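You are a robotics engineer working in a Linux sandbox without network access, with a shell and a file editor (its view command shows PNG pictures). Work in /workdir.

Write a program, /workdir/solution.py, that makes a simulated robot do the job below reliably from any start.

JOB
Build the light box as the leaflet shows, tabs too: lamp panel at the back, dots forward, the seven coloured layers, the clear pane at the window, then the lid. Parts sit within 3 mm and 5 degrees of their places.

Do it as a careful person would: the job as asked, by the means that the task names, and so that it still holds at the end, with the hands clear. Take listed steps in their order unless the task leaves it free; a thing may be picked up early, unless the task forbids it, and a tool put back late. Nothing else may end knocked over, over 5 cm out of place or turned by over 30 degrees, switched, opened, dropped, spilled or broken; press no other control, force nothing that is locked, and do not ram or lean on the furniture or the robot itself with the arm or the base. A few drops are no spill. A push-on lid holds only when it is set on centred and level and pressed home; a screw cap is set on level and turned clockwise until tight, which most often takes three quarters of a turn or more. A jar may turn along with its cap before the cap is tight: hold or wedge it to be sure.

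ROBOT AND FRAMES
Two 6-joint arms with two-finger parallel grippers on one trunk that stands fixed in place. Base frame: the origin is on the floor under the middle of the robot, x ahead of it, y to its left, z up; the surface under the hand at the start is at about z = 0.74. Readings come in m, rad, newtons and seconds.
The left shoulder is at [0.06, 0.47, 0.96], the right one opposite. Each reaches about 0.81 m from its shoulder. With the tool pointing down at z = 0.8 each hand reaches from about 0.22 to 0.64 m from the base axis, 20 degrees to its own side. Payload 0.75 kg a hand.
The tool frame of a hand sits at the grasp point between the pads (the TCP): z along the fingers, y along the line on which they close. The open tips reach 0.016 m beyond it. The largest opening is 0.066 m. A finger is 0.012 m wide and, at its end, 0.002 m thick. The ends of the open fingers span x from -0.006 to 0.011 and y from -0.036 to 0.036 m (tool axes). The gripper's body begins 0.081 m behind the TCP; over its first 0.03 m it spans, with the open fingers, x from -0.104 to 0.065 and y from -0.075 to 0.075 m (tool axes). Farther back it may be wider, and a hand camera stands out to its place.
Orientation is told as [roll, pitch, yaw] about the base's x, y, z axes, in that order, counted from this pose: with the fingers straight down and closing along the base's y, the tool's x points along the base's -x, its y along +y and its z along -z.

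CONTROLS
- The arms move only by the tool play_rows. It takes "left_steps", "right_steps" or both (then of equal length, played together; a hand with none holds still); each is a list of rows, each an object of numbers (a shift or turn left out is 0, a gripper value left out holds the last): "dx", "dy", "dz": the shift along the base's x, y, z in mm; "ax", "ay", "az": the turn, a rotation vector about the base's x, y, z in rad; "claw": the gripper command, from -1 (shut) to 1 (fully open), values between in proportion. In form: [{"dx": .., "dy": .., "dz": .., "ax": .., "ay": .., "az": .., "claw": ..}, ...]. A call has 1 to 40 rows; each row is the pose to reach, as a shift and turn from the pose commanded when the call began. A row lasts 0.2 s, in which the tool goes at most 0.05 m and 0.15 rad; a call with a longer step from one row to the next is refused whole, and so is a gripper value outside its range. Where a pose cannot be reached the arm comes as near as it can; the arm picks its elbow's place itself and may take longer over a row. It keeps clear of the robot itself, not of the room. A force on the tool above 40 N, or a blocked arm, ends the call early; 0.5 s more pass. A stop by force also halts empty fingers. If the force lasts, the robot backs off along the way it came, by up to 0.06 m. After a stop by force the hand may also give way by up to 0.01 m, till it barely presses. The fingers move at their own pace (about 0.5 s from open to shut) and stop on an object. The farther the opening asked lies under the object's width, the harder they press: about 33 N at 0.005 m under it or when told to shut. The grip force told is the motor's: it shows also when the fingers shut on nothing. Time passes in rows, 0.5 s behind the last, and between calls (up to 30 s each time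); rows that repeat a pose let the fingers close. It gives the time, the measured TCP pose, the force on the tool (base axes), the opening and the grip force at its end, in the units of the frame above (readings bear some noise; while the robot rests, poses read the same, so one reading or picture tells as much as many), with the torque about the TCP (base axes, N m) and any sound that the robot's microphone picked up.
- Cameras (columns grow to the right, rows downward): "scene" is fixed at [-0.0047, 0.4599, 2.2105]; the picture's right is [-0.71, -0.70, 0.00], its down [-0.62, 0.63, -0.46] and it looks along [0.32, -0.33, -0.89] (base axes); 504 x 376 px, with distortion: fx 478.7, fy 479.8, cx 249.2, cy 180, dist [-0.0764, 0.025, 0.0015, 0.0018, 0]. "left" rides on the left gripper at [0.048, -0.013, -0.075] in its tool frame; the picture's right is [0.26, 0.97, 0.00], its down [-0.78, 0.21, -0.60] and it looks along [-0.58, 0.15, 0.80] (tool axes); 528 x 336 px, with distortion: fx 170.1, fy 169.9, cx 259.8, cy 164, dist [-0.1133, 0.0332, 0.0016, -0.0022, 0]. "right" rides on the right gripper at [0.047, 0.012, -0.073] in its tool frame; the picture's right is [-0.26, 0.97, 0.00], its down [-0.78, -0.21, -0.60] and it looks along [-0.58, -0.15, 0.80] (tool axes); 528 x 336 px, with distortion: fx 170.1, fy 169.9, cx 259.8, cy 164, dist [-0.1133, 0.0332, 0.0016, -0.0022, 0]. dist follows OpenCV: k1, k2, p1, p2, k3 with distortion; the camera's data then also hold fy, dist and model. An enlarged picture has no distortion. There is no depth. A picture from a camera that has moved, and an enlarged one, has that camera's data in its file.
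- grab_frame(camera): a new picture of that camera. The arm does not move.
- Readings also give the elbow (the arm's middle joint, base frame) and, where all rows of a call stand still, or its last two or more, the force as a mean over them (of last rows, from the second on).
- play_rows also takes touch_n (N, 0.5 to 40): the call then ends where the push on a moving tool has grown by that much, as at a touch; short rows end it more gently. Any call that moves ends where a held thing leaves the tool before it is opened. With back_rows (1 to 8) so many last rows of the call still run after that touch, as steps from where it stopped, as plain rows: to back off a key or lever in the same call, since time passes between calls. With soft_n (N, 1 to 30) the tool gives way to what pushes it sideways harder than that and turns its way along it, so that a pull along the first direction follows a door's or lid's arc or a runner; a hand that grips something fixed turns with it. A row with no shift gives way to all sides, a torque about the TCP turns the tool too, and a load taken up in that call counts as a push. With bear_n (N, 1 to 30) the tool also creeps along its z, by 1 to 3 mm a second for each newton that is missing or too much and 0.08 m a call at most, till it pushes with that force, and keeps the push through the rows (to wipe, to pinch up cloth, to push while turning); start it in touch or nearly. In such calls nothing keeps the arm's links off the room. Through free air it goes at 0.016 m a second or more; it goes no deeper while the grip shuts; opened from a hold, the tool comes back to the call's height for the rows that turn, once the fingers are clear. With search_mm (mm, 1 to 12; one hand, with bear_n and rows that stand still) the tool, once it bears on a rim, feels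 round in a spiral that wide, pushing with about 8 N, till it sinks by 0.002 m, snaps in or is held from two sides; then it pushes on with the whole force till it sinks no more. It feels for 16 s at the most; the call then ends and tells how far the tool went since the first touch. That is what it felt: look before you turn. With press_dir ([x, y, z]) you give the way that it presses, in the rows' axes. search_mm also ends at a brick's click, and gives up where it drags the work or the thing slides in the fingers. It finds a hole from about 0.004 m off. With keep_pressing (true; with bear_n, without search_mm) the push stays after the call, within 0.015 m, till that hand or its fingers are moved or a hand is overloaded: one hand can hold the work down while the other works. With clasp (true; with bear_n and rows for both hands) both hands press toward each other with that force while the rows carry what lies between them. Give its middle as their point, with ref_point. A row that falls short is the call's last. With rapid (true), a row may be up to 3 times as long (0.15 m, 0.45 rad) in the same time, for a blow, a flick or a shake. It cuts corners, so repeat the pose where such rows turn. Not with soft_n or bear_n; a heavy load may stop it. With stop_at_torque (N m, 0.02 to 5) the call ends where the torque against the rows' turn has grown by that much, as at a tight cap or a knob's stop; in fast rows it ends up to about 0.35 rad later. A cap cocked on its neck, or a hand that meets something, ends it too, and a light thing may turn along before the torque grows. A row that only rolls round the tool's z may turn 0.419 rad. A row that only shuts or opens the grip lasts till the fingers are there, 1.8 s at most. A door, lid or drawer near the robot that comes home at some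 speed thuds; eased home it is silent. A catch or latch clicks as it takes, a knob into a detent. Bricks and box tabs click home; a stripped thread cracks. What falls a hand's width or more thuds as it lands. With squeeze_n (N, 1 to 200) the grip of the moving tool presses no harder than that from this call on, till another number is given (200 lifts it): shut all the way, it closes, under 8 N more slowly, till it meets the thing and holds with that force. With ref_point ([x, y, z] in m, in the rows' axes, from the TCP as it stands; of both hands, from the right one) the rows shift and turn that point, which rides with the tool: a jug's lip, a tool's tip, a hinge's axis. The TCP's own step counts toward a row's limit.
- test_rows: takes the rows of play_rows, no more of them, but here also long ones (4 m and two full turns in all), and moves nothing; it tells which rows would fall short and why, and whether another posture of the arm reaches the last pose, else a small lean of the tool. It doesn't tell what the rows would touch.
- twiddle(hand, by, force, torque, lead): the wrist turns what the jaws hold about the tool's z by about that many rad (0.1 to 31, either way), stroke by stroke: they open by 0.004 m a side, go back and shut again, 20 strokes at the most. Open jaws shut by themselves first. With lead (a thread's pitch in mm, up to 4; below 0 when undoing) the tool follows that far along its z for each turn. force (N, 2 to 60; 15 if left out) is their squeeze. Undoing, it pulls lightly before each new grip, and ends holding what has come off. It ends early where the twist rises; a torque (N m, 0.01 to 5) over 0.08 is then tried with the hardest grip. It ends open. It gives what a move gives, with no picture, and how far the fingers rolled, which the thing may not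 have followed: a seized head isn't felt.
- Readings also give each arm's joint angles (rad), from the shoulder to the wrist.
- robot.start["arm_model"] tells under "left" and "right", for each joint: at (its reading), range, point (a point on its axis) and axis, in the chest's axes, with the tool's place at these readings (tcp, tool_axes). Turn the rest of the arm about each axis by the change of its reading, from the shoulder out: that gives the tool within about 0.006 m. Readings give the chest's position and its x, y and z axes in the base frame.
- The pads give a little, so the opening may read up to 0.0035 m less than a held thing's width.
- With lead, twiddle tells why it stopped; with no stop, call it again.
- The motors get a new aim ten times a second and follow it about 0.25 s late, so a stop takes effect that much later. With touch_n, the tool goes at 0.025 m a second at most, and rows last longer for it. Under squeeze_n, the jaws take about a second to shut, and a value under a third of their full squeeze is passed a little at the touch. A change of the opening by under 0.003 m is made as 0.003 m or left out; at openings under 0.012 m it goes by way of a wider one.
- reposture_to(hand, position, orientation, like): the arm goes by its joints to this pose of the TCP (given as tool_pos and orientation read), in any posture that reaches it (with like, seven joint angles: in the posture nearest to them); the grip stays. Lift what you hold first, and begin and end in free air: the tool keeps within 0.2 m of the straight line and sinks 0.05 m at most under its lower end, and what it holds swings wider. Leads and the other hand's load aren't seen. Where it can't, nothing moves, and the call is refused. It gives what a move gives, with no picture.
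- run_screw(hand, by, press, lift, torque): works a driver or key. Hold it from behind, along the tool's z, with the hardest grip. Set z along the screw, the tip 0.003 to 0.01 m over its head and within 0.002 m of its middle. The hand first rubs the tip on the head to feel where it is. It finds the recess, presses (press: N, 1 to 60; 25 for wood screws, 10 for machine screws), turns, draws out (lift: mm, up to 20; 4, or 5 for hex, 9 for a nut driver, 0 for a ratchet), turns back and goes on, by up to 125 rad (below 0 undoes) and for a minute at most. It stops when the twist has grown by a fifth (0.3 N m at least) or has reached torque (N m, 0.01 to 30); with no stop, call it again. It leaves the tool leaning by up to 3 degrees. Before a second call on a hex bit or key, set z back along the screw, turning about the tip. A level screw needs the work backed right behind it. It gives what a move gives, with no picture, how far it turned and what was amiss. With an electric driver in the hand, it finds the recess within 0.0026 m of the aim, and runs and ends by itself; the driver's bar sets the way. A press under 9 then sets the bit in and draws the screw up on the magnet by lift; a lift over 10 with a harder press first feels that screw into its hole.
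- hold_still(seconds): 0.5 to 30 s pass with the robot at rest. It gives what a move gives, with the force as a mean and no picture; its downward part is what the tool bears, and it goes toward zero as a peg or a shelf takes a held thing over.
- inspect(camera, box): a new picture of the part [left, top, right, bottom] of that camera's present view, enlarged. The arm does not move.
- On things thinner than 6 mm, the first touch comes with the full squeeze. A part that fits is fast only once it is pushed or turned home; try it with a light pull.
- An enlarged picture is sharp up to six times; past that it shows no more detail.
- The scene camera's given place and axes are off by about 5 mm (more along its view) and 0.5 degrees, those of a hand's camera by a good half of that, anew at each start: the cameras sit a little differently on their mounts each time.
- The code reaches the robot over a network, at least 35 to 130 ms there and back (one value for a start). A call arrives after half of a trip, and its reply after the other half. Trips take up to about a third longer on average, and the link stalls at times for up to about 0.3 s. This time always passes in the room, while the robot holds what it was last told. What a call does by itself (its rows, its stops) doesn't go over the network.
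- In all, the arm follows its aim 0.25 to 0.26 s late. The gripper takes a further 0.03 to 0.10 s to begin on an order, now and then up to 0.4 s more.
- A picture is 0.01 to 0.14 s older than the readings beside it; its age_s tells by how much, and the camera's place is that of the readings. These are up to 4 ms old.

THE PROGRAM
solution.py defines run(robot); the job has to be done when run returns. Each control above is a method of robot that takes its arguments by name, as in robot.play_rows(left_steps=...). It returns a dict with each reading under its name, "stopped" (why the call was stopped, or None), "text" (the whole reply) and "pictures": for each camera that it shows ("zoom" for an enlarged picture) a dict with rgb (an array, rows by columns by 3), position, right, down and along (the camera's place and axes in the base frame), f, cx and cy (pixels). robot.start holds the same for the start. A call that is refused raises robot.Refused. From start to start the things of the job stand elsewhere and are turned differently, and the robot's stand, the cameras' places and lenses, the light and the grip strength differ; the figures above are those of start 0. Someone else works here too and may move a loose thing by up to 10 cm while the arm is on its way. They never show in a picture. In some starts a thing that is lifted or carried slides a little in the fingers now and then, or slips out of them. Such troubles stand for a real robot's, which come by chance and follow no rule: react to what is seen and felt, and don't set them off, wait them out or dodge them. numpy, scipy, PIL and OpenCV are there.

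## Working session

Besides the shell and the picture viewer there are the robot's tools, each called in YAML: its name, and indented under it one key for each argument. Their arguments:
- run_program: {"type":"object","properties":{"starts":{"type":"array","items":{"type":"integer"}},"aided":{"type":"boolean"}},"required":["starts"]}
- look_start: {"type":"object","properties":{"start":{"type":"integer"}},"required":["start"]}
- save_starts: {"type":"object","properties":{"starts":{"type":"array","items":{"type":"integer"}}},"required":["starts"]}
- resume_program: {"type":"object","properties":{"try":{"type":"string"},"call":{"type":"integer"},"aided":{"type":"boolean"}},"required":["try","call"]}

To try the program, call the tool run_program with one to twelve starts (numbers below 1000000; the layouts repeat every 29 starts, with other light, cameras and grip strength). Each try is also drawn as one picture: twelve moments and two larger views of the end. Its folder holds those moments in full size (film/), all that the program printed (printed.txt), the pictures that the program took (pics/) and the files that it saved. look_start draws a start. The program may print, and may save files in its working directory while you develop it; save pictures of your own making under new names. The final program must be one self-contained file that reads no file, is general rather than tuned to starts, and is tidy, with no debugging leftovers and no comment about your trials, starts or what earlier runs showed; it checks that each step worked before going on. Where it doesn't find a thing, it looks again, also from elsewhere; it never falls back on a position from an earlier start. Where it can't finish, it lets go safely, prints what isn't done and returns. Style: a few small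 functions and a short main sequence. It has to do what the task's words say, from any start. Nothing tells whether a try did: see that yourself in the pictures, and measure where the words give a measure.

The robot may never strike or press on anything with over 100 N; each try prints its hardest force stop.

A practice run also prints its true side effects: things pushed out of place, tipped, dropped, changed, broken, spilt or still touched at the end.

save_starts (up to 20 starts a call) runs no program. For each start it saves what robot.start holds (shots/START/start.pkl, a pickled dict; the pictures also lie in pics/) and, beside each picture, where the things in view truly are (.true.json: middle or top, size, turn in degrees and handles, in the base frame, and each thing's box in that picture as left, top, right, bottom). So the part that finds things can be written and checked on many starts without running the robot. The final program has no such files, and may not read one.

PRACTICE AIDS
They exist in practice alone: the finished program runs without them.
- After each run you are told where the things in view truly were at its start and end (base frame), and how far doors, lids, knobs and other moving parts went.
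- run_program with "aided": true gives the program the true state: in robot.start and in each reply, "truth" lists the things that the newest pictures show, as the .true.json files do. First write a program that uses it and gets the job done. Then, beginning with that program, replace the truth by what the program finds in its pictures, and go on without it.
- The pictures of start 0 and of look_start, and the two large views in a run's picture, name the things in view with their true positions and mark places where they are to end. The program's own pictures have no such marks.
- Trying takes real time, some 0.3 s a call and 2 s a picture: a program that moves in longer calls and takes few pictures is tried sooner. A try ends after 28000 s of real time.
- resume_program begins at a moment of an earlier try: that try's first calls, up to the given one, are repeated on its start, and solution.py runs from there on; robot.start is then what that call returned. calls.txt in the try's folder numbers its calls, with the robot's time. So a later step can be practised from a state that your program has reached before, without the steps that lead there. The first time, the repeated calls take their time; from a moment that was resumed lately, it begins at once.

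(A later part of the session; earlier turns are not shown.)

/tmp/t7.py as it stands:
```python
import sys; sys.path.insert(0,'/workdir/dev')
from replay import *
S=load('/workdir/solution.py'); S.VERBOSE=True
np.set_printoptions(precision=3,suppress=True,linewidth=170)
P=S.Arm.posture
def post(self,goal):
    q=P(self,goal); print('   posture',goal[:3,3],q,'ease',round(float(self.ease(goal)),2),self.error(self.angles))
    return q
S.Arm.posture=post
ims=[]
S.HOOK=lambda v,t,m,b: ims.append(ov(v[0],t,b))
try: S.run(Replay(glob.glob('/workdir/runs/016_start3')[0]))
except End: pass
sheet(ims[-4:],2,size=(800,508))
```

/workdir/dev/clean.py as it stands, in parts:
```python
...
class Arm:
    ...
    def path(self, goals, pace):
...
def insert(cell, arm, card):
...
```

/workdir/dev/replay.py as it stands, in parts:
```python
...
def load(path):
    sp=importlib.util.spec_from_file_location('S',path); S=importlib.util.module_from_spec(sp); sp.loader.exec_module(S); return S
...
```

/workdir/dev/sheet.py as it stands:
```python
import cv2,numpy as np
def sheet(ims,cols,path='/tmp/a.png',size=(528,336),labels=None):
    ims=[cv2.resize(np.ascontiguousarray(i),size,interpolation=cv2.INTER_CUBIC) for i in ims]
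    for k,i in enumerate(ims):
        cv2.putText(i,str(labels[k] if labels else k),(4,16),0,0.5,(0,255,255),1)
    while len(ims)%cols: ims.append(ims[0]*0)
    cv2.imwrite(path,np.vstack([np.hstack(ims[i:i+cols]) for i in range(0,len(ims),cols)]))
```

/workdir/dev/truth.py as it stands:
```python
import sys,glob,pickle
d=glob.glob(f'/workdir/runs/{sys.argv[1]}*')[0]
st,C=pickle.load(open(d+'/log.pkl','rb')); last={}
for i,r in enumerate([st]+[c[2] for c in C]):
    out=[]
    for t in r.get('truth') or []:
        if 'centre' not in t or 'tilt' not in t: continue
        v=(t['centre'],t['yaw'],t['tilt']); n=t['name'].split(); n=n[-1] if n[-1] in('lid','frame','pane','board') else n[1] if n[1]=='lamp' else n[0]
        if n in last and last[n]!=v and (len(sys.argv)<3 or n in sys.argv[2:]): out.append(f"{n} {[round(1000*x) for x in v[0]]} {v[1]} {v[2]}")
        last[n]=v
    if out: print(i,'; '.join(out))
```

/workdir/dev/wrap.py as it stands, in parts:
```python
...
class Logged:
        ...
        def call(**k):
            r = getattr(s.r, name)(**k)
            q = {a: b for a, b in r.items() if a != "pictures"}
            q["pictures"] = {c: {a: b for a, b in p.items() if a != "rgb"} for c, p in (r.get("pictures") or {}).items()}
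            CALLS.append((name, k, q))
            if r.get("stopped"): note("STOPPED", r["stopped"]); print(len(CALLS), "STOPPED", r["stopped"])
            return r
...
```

```bash
cd /workdir && sed -n '/^\[219\]/,/^\[250\]/p' runs/017_start10/notes.txt | cut -c1-150; python3 dev/truth.py 017_start10 purple frame | cut -c1-100 | tail -18 | head -14 | tr '\n' '|'; echo; echo; sed -n '/^\[194\]/,/^\[271\]/p' runs/017_start12/notes.txt | cut -c1-150;  python3 dev/truth.py 017_start12 blue frame | cut -c1-100 | tail -30 | head -18| tr '\n' '|'
```

```text
[219] seated [-0.1 -0.1 -0.2  0.6 -0.5  0.2] 0.95
[221] rack [-15.7  26.6  89.6  -3.7  62.1  36.6] 0.84 0.83
[223] rack [ 0.5 20.6 17.8 -4.1 -1.4 -5.2] 0.75 0.7
[225] rack [-2.3 -1.4 -1.9 -1.4  2.1 -3.4] 0.76 0.68
[233] card purpl [ -1.   -1.5 127.7  -0.3   4.3  20.9] [ -1.    1.   -3.3 -11.6  -3.5 -20.7] [0.61, 0.98] [0.85, 0.79]
[237] card purpl [-2.8  1.8 97.9  7.9  0.7 -1.8] [ -0.4   1.   -3.3 -12.    2.3 -18. ] [0.59, 0.9] [0.83, 0.84]
[240] card purpl [  0.7  -0.5 100.9  -5.   -3.9   1.7] [ -0.9   1.2  -3.4 -13.6  -1.2 -17. ] [0.57, 0.83] [0.83, 0.81]
[243] card purpl [   1.    -8.    83.3 -147.5   13.4    1.7] [ -14.4   -0.8   -1.2   -2.3 -139.4  -24.5] [0.53, 0.73] [0.78, 0.85]
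[246] card purpl [  5.5  -1.3  32.1 -13.6  -7.2  15.1] [ -16.6   -0.5    0.5   -5.8 -152.4  -31. ] [0.16, 0.33] [0.88, 0.79]
[250] seated [ -0.1  -0.  -15.1  -0.1  -1.2   0.1] 0.36
226 purple [489, 235, 801] -90.0 1|227 purple [490, 236, 834] -90.0 0|228 purple [491, 235, 941] -90.0 0|229 purple [491, 235, 943] -90.0 0|231 purple [460, 29, 929] -90.0 0|234 purple [465, 35, 920] -91.0 0|235 purple [458, 31, 900] -92.0 0|238 purple [461, 30, 902] -91.0 0|241 purple [462, 30, 884] -92.0 9|244 purple [465, 29, 865] -93.0 30|246 purple [465, 28, 865] -93.0 30|247 purple [464, 28, 865] -93.0 31|248 purple [462, 29, 860] -91.0 36|274 purple [462, 29, 860] -90.0 36|

[194] seated [ 0.   0.1 -0.3 -1.2  0.  -0.2] 0.88
[196] rack [-24.9 -23.3  97.3  18.6  28.7  26. ] 0.79 0.72
[198] rack [ -3.7 -20.7  18.2  -9.7  -4.3   7.4] 0.79 0.77
[200] rack [ 0.8  0.3 -1.  -3.3  0.8  4.1] 0.79 0.84
[208] card blue  [ -3.    5.6 128.8   1.8   6.1   8.1] [-2.6 -0.   1.1 -2.6 -1.5 -1.1] [0.73, 0.94] [0.82, 0.86]
[212] card blue  [ 1.4 -1.3 99.4  4.5 -7.  -6.2] [-1.  -0.1  2.   0.4 -2.9 -3.8] [0.8, 0.95] [0.83, 0.87]
[215] card blue  [-1.1  1.5 99.6  3.4 -1.2  0. ] [-1.5 -0.   1.7 -1.3 -5.1 -4.8] [0.73, 0.94] [0.83, 0.87]
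[218] card blue  [-0.2 -1.4 97.2 -7.8  7.3 -5.3] [-1.8 -0.1  1.4 -0.8 -4.6 -4.6] [0.76, 0.98] [0.84, 0.88]
[221] card blue  [  1.    1.2 100.3   3.   -2.1   0.4] [-1.7 -0.1  1.3 -0.1 -4.3 -4.7] [0.81, 0.97] [0.86, 0.88]
[224] card blue  [ 0.2  1.5 85.1 91.  49.4  3.3] [ -8.8   4.8   2.9 -46.5 -84.7   9.5] [0.77, 0.98] [0.86, 0.88]
[227] card blue  [ 13.7  -2.8  74.9 116.2  -8.  -38.8] [ -19.1    3.1   -3.9  -39.2 -164.3   10.1] [0.48, 0.35] [0.66, 0.75]
[231] seated [ -0.1   0.1 -23.4  -2.7  -0.8   0.1] 0.28
[233] rack [-31.8  23.1  90.8 -30.7  27.7  -3.2] 0.8 0.79
[235] rack [ 2.1 21.1 22.2  9.6 -1.1 -2.6] 0.78 0.68
[237] rack [-2.3 -1.  -1.9  5.3  0.1 -4.9] 0.78 0.68
[245] card purpl [  5.6   1.1 133.4 -14.  -11.8  36.7] [-1.6  0.8 -4.  -9.9 -6.3  5.2] [0.7, 0.9] [0.77, 0.78]
[249] card purpl [ 4.4  4.2 98.2 -3.5  1.5 26.7] [ -0.9   3.4  -3.4 -16.8 -12.5   2.8] [0.54, 0.83] [0.71, 0.82]
[252] card purpl [  4.5   2.4 100.3  -6.1   2.4  23.6] [ -1.6   4.1  -3.4 -24.8 -16.6  -1.3] [0.48, 0.84] [0.72, 0.84]
[255] card purpl [  4.    1.7 100.8 -12.4  -1.9  25.6] [ -2.6   5.3  -3.2 -37.3 -27.9  -6. ] [0.55, 0.87] [0.72, 0.81]
[258] card purpl [  4.   -0.6 103.2 -25.   -4.1  18.8] [ -4.8   6.4  -2.9 -47.8 -50.8  -6.7] [0.56, 0.86] [0.71, 0.82]
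[261] card purpl [  4.1  -0.9 103.3 -23.2  -4.7  22.8] [ -6.6   7.1  -2.7 -58.8 -68.6 -12.1] [0.45, 0.87] [0.73, 0.84]
[264] card purpl [ -4.1  -7.6  82.4 -54.7  32.8  13.1] [ -16.5    3.7   -2.5  -45.  -118.9  -44.4] [0.77, 0.37] [0.69, 0.84]
[267] card purpl [ 0.1  2.3 29.2  9.   1.  10.1] [ -17.4    4.3   -1.8  -48.2 -115.   -37.3] [0.0, 0.42] [0.92, 0.79]
[271] seated [ -0.   -0.2 -18.6   1.8  -0.5   0.1] 0.59
216 blue [473, 30, 899] -90.0 1|219 blue [473, 32, 902] -90.0 0|222 blue [476, 28, 886] -90.0 6; frame [495, 31, 794] -90.0 0|224 blue [476, 27, 886] -90.0 6|225 blue [482, 29, 878] -89.0 12; frame [500, 36, 794] -88.0 0|228 blue [476, 28, 879] -88.0 13; frame [500, 37, 794] -88.0 0|229 blue [467, 27, 867] -88.0 26; frame [495, 32, 794] -92.0 0|230 blue [474, 29, 863] -93.0 31|239 blue [473, 29, 863] -93.0 31|243 blue [467, 30, 862] -84.0 34|247 blue [459, 28, 863] -76.0 36; frame [495, 32, 794] -91.0 0|250 blue [458, 28, 865] -75.0 38|253 blue [458, 28, 864] -75.0 38|256 frame [494, 32, 794] -91.0 0|259 blue [458, 27, 865] -75.0 39; frame [494, 31, 794] -91.0 0|262 blue [421, 0, 868] -36.0 63|265 blue [439, 5, 883] -54.0 42|268 blue [448, 24, 868] -71.0 30; frame [495, 31, 794] -92.0 0|
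```

```bash
cd /workdir && ls runs/017_start7/film; python3 - <<'E'
import sys,glob,cv2; sys.path.insert(0,'dev')
from sheet import sheet
f=sorted(glob.glob('runs/017_start7/film/*'))
print([cv2.imread(x).shape for x in f[-3:]])
im=cv2.imread('runs/017_start7/film.png'); cv2.imwrite('/tmp/a.png',im[400:])
E
ls -la /tmp/a.png
```

```text
00_0s.png
01_0s.png
02_6s.png
03_6s.png
04_6s.png
05_15s.png
06_15s.png
07_22s.png
08_22s.png
09_22s.png
10_26s.png
11_26s.png
[(400, 640, 3), (400, 640, 3), (400, 640, 3)]
-rw-r--r-- 1 agent agent 942557 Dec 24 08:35 /tmp/a.png
```

View /tmp/a.png

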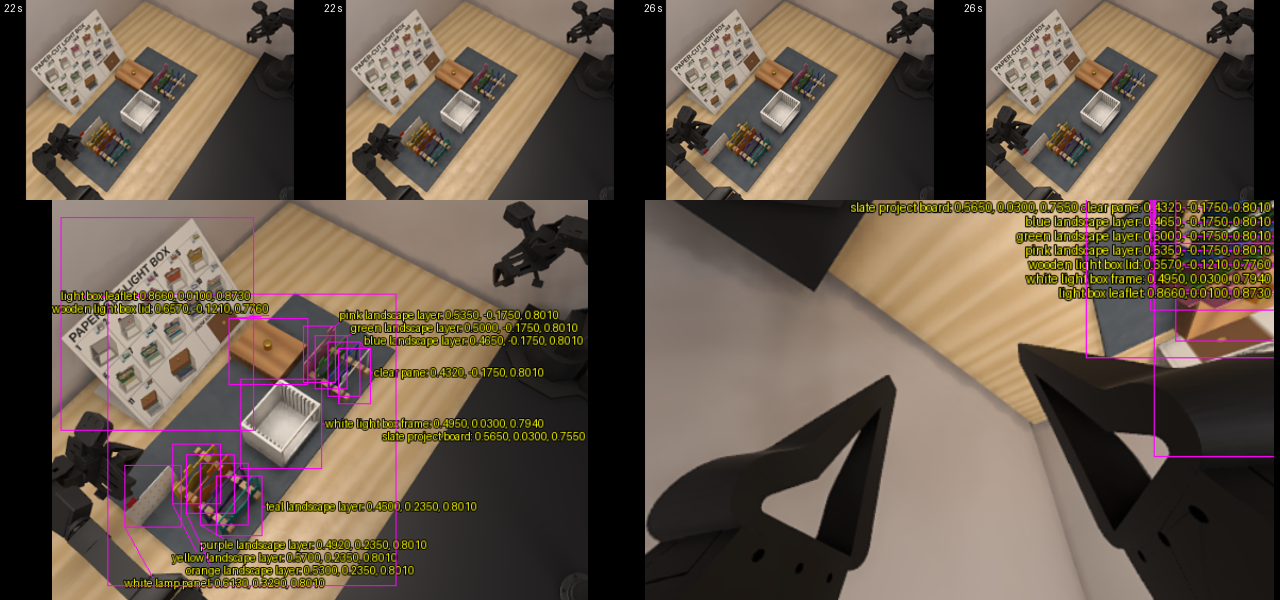

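```bash
cd /workdir && cat > dev/pics.py <<'E'
"""pics.py RUN call[:x0,y0,x1,y1] ... -> /tmp/a.png"""
import sys,glob,cv2,numpy as np,os,pickle; sys.path.insert(0,'/workdir/dev')
from sheet import sheet
d=glob.glob(f'/workdir/runs/{sys.argv[1]}*')[0]
st,C=pickle.load(open(d+'/log.pkl','rb'))
files=sorted((f for f in glob.glob(d+'/pics/*.png') if '/000_' not in f),key=lambda f:int(os.path.basename(f).split('_')[0]))
at={}
for i,c in enumerate(C):
    for p in c[2]['pictures']: at[i+1]=files.pop(0)
ims=[]
for a in sys.argv[2:]:
    n,*box=a.split(':'); im=cv2.imread(at[int(n)])
    if box: x0,y0,x1,y1=map(int,box[0].split(',')); im=im[y0:y1,x0:x1]
    ims.append(np.uint8(255*(im/255.)**.7))
n=len(ims); sheet(ims,2 if n<5 else 3,size=(760,482) if n<5 else (600,381),labels=sys.argv[2:])
E
python3 dev/pics.py 017_start10 239 240 242 243; ls -la /tmp/a.png; python3 - <<'E'
import pickle
st,C=pickle.load(open('/workdir/runs/017_start7/log.pkl','rb'))
for i in (16,17,18): print(C[i][2]['text'][:700],'\n')
E
```

```text
-rw-r--r-- 1 agent agent 1937869 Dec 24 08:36 /tmp/a.png
t: 22.1
left_tool_pos: [0.6161, 0.3012, 0.8348]
left_orientation: [0.019, -0.881, -1.601]
left_ft_force: [1.5, 0.1, 4.3]
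left_mean force: [-1.45, 0.73, 3.86]
left_wrist_torque: [0.16, 0.16, -0.17]
left_opening: 0.0007
left_grip_force: 32.9
left_joint angles: [0.026, 0.972, 0.0, 1.005, 0.929, 1.3, -1.895]
left_elbow: [0.3409, 0.4628, 1.0798]
right_tool_pos: [0.2379, -0.4784, 1.0028]
right_orientation: [0.023, -0.309, -0.503]
right_ft_force: [1.1, 0.9, 0.3]
right_mean force: [1.77, 0.98, 0.98]
right_wrist_torque: [-0.03, 0.06, -0.03]
right_opening: 0.066
right_grip_force: 0.1
right_joint angles: [0.138, -0.808, 0.0, 2.436, -0.173, 1.255, 0.668]
right_elbow: [-0.1139, -0.4938, 1.2102]
left join 

t: 23.7
left_tool_pos: [0.6175, 0.3017, 0.8629]
left_orientation: [0.012, -0.876, -1.594]
left_ft_force: [0.8, -0.7, -6.6]
left_wrist_torque: [-0.04, -0.21, 0.26]
left_opening: 0.0007
left_grip_force: 32.4
left_joint angles: [0.026, 0.93, 0.0, 0.984, 0.909, 1.339, -1.838]
left_elbow: [0.336, 0.463, 1.092]
right_tool_pos: [0.2379, -0.4784, 1.0028]
right_orientation: [0.023, -0.309, -0.503]
right_ft_force: [1.0, -0.3, 0.3]
right_wrist_torque: [-0.07, 0.02, -0.04]
right_opening: 0.066
right_grip_force: 0.0
right_joint angles: [0.138, -0.808, 0.0, 2.436, -0.173, 1.255, 0.668]
right_elbow: [-0.1139, -0.4938, 1.2102]
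left joints allow a turn about the tool's z of: [1.222, -4.887]
chest position: [ 

t: 25.6
left_tool_pos: [0.6179, 0.3031, 0.9727]
left_orientation: [0.012, -0.879, -1.589]
left_ft_force: [5.7, 0.3, 0.5]
left_wrist_torque: [-0.09, 0.03, 0.0]
left_opening: 0.0
left_grip_force: 26.2
left_joint angles: [0.023, 0.815, 0.0, 0.829, 0.881, 1.508, -1.625]
left_elbow: [0.3191, 0.4641, 1.1221]
right_tool_pos: [0.2378, -0.4784, 1.0027]
right_orientation: [0.023, -0.309, -0.503]
right_ft_force: [1.6, 0.6, 0.7]
right_wrist_torque: [-0.04, 0.04, -0.03]
right_opening: 0.066
right_grip_force: 0.0
right_joint angles: [0.138, -0.808, 0.0, 2.436, -0.173, 1.255, 0.668]
right_elbow: [-0.1139, -0.4938, 1.2102]
left joints allow a turn about the tool's z of: [1.396, -4.538]
chest position: [-0.0 
```

View /tmp/a.png

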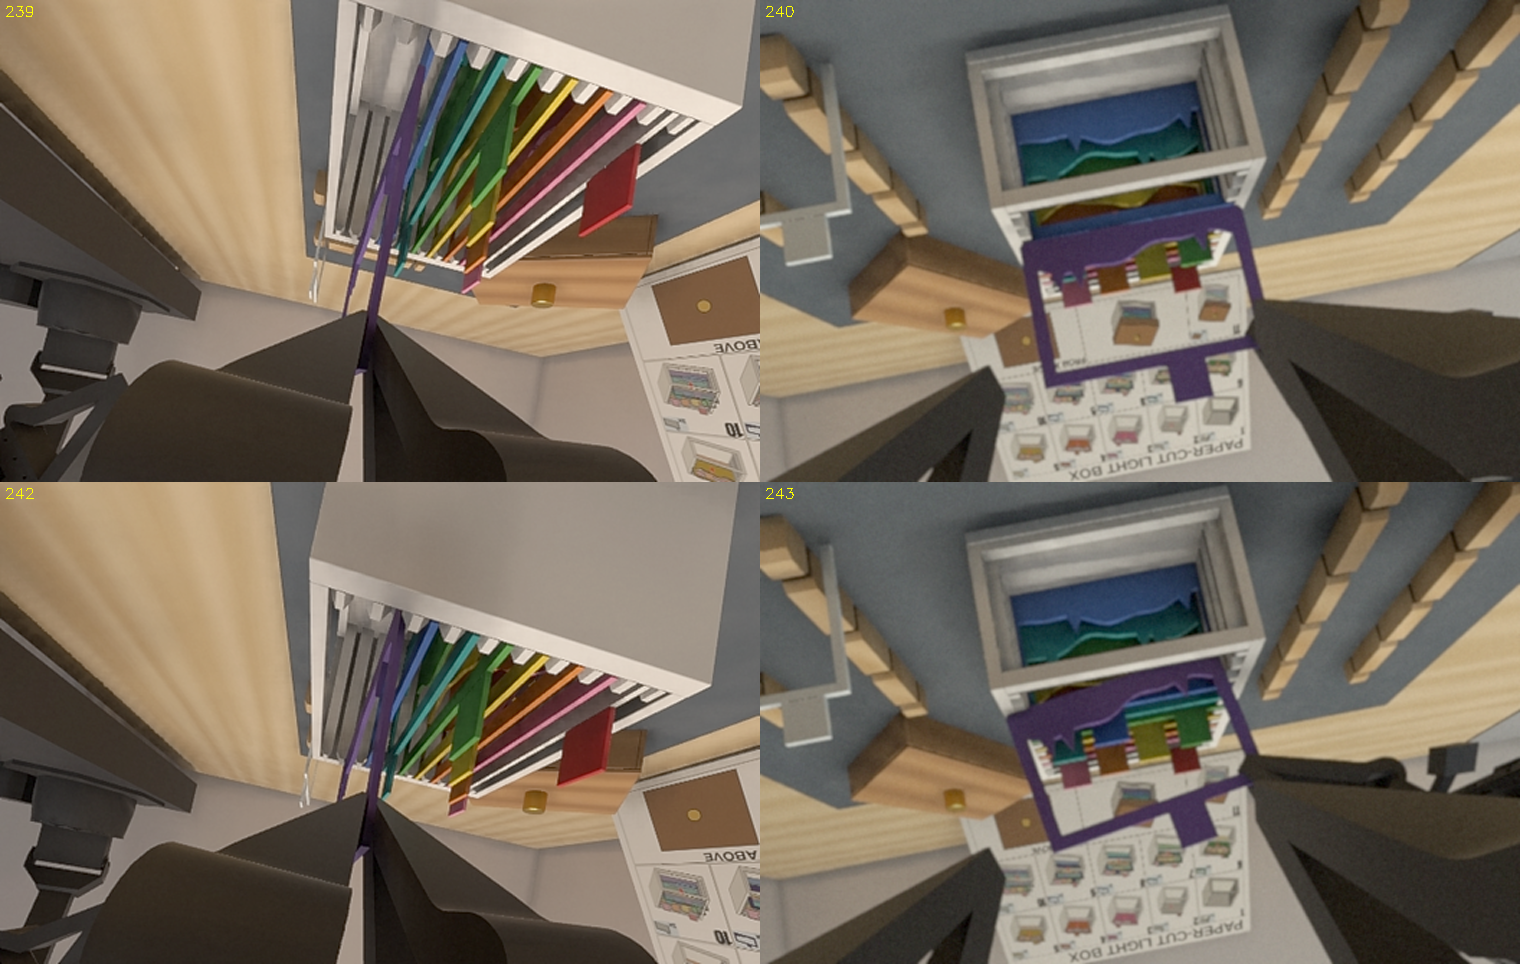

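```bash
cd /workdir && python3 dev/pics.py 017_start10 240:170,150,230,188 240:305,125,365,163 239:270,10,330,48 242:250,70,310,108; ls -la /tmp/a.png; python3 - <<'E'
import re,glob,numpy as np
L={'lamp':1,'orang':1,'yello':1,'teal':1,'purpl':1}
for f in sorted(glob.glob('/workdir/runs/017_*/notes.txt')+glob.glob('/workdir/runs/01[13]_*/printed.txt')):
    rows=[]
    for l in open(f):
        m=re.match(r'\[(\d+)\] card (\w+) +\[([^\]]*)\]',l)
        if m: rows.append((m[2],np.array(m[3].split(),float)))
    out=[]
    for a,b in zip(rows,rows[1:]):
        if a[0]==b[0] and a[1][2]>92 and b[1][2]<90:
            s=-1 if a[0] in L else 1
            out.append(f"{a[0][:2]} {s*a[1][1]:+.1f}>{s*b[1][1]:+.1f}{'!' if b[1][2]>80 else ''}")
    print(f[14:-10],' '.join(out))
E
```

```text
-rw-r--r-- 1 agent agent 907517 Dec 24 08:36 /tmp/a.png
011_start0/p 
013_start1/p la -0.5>-0.5 pi -0.5>-0.8 or -0.1>-0.5 ye -1.0>-0.5 gr -1.0>+0.0 te -0.7>-0.6 bl -0.9>-0.7 pu -0.8>+0.2
017_start10 la +0.5>-0.3 pi -0.7>-0.6 or +0.2>-0.1 ye -1.1>-0.0 gr -1.3>+0.1 te +1.2>-0.5 bl -0.6>+0.3 pu +0.5>+8.0! cl -0.8>-0.5
017_start12 la -0.0>-0.5 pi -1.0>+0.1 or -0.2>-0.5 ye +0.2>-0.3 gr -0.6>-0.9 te -1.3>+0.2 bl +1.2>+1.5! pu +0.9>+7.6! cl +0.2>+7.3!
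017_start13 la -0.6>-0.1 pi +0.1>-0.6 or +0.4>+0.7 ye -1.0>+0.9 gr -0.7>-0.7 te -1.2>+0.3 bl -1.0>-0.7 pu +0.0>+1.2! cl -0.4>-1.0
017_start2 la +1.3>+1.5!
017_start3 la +0.3>+0.4 pi +0.1>+0.3 or -0.6>-0.3 ye -0.9>+0.6 gr -0.2>+0.3 te -0.0>+0.2 bl -1.0>-0.4 pu -1.1>-0.6 cl -0.7>+0.1
017_start7 
```

View /tmp/a.png

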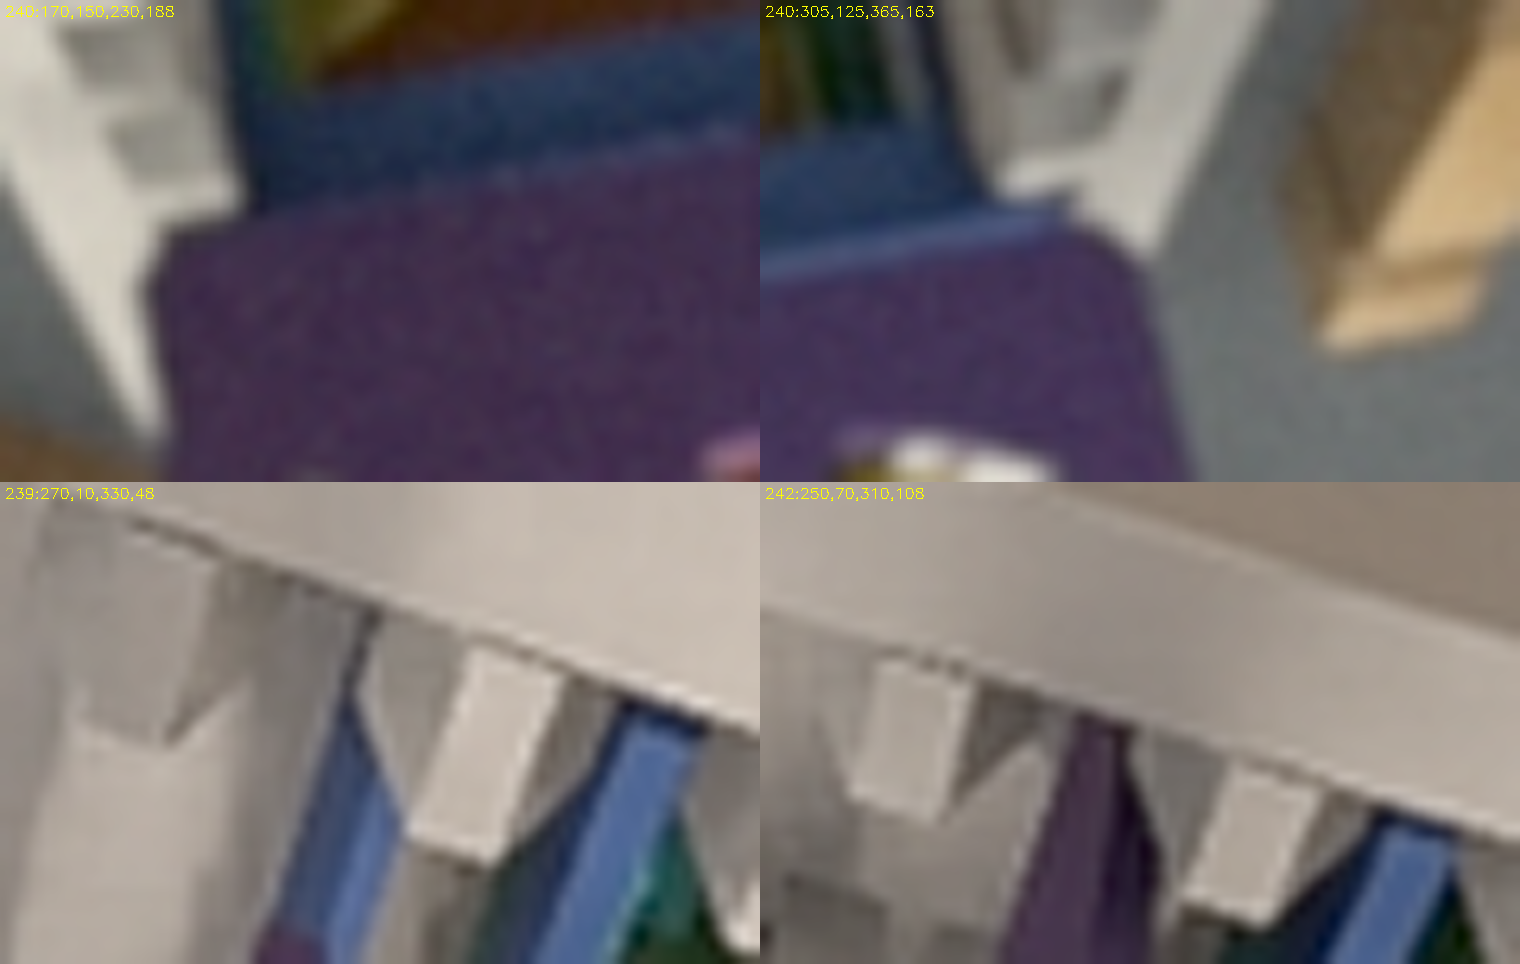

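```bash
cd /workdir/dev && sed -i "s#016_start3#017_start3#; s#load('/workdir/solution.py'); S.VERBOSE=True#load('/workdir/runs/017_start3/solution.py')#; s#^S.HOOK.*##; s#^sheet.*##" /tmp/t7.py && python3 /tmp/t7.py | tail -14 | head -7 | cut -c1-220; python3 - <<'E'
import pickle,glob,numpy as np
for f in sorted(glob.glob('/workdir/runs/017_*/log.pkl')):
    st,C=pickle.load(open(f,'rb')); o={'left':[],'right':[]}; snd=set()
    for n,k,r in C:
        if n!='play_rows': continue
        for h in o:
            if r[h+'_opening']<0.004: o[h].append((r[h+'_opening']*1000,r[h+'_grip_force']))
        for key in r:
            if 'sound' in key and r[key]: snd.add(str(r[key])[:80])
    print(f[14:-8],{h:(np.percentile(np.array(v)[:,0],[0,5,50,100]).round(1).tolist(),np.median(np.array(v)[:,1])) for h,v in o.items() if v},snd)
print(list(C[1][2].keys()), list(C[0][2].keys()))
st,C=pickle.load(open('/workdir/runs/017_start7/log.pkl','rb')); print(C[18][2]['text'][750:1300])
E
```

```text
   posture [0.24 0.48 1.  ] [ 0.113 -0.726  2.412 -0.198  1.232  0.663] ease 1.27 [array([-0.014, -0.002,  0.002]), array([ 0.   ,  0.   ,  0.   ,  0.016, -0.02 , -0.009])]
   posture [ 0.24 -0.48  1.  ] [ 0.19  -0.746  2.426 -0.217  1.203  0.674] ease 1.27 [array([-0.007, -0.009,  0.   ]), array([0.   , 0.   , 0.   , 0.022, 0.031, 0.05 ])]
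   posture [ 0.625 -0.121  0.965] [ 0.442  0.735  1.001  0.623  0.695 -0.938] ease 0.7 [array([-0.007, -0.008,  0.002]), array([0.   , 0.   , 0.   , 0.017, 0.032, 0.059])]
   posture [ 0.633 -0.108  0.882] [ 0.456  0.882  1.008  0.741  0.568 -1.084] ease 0.57 [array([-0.007, -0.008,  0.002]), array([0.   , 0.   , 0.   , 0.017, 0.032, 0.059])]
   posture [ 0.64  -0.098  0.822] [ 0.465  1.03   0.929  0.817  0.515 -1.171] ease 0.51 [array([-0.01 , -0.01 ,  0.001]), array([0.   , 0.   , 0.   , 0.015, 0.026, 0.059])]
   posture [ 0.65  -0.082  0.806] None ease 0.53 [array([-0.009, -0.009,  0.001]), array([0.   , 0.   , 0.   , 0.01 , 0.027, 0.065])]
File "/workdir/runs/017_start3/solution.py", line 779, in pick_lid
017_start10 {'left': ([1.0, 1.0, 1.2, 1.4], np.float64(26.0)), 'right': ([1.0, 1.0, 1.2, 1.3], np.float64(26.0))} set()
017_start12 {'left': ([0.7, 0.7, 1.1, 1.5], np.float64(33.0)), 'right': ([0.7, 0.7, 1.1, 2.6], np.float64(33.0))} set()
017_start13 {'left': ([0.7, 0.7, 1.2, 1.4], np.float64(33.0)), 'right': ([0.7, 0.7, 1.2, 1.2], np.float64(32.9))} set()
017_start2 {'left': ([0.9, 0.9, 0.9, 2.6], np.float64(31.3)), 'right': ([1.0, 1.0, 1.0, 1.0], np.float64(31.2))} set()
017_start3 {'left': ([0.8, 0.8, 1.3, 1.3], np.float64(26.0)), 'right': ([0.8, 0.8, 1.3, 1.3], np.float64(26.0))} set()
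017_start7 {'left': ([0.0, 0.1, 0.7, 0.7], np.float64(32.4))} set()
['stopped', 'text', '2.03 times; it has an f, cx and cy of its own', 'truth', 'pictures'] ['stopped', 'text', 't', 'left_tool_pos', 'left_orientation', 'left_ft_force', 'left_wrist_torque', 'left_opening', 'left_grip_force', 'left_joint angles', 'left_elbow', 'right_tool_pos', 'right_orientation', 'right_ft_force', 'right_wrist_torque', 'right_opening', 'right_grip_force', 'right_joint angles', 'right_elbow', "left joints allow a turn about the tool's z of", 'chest position', 'chest axes', 'truth', 'pictures']
.0, 1.0, 0.0], [0.0, 0.0, 1.0]]
stopped in row 5 (left hand): the held thing left the tool; the commanded pose is now the measured one
```

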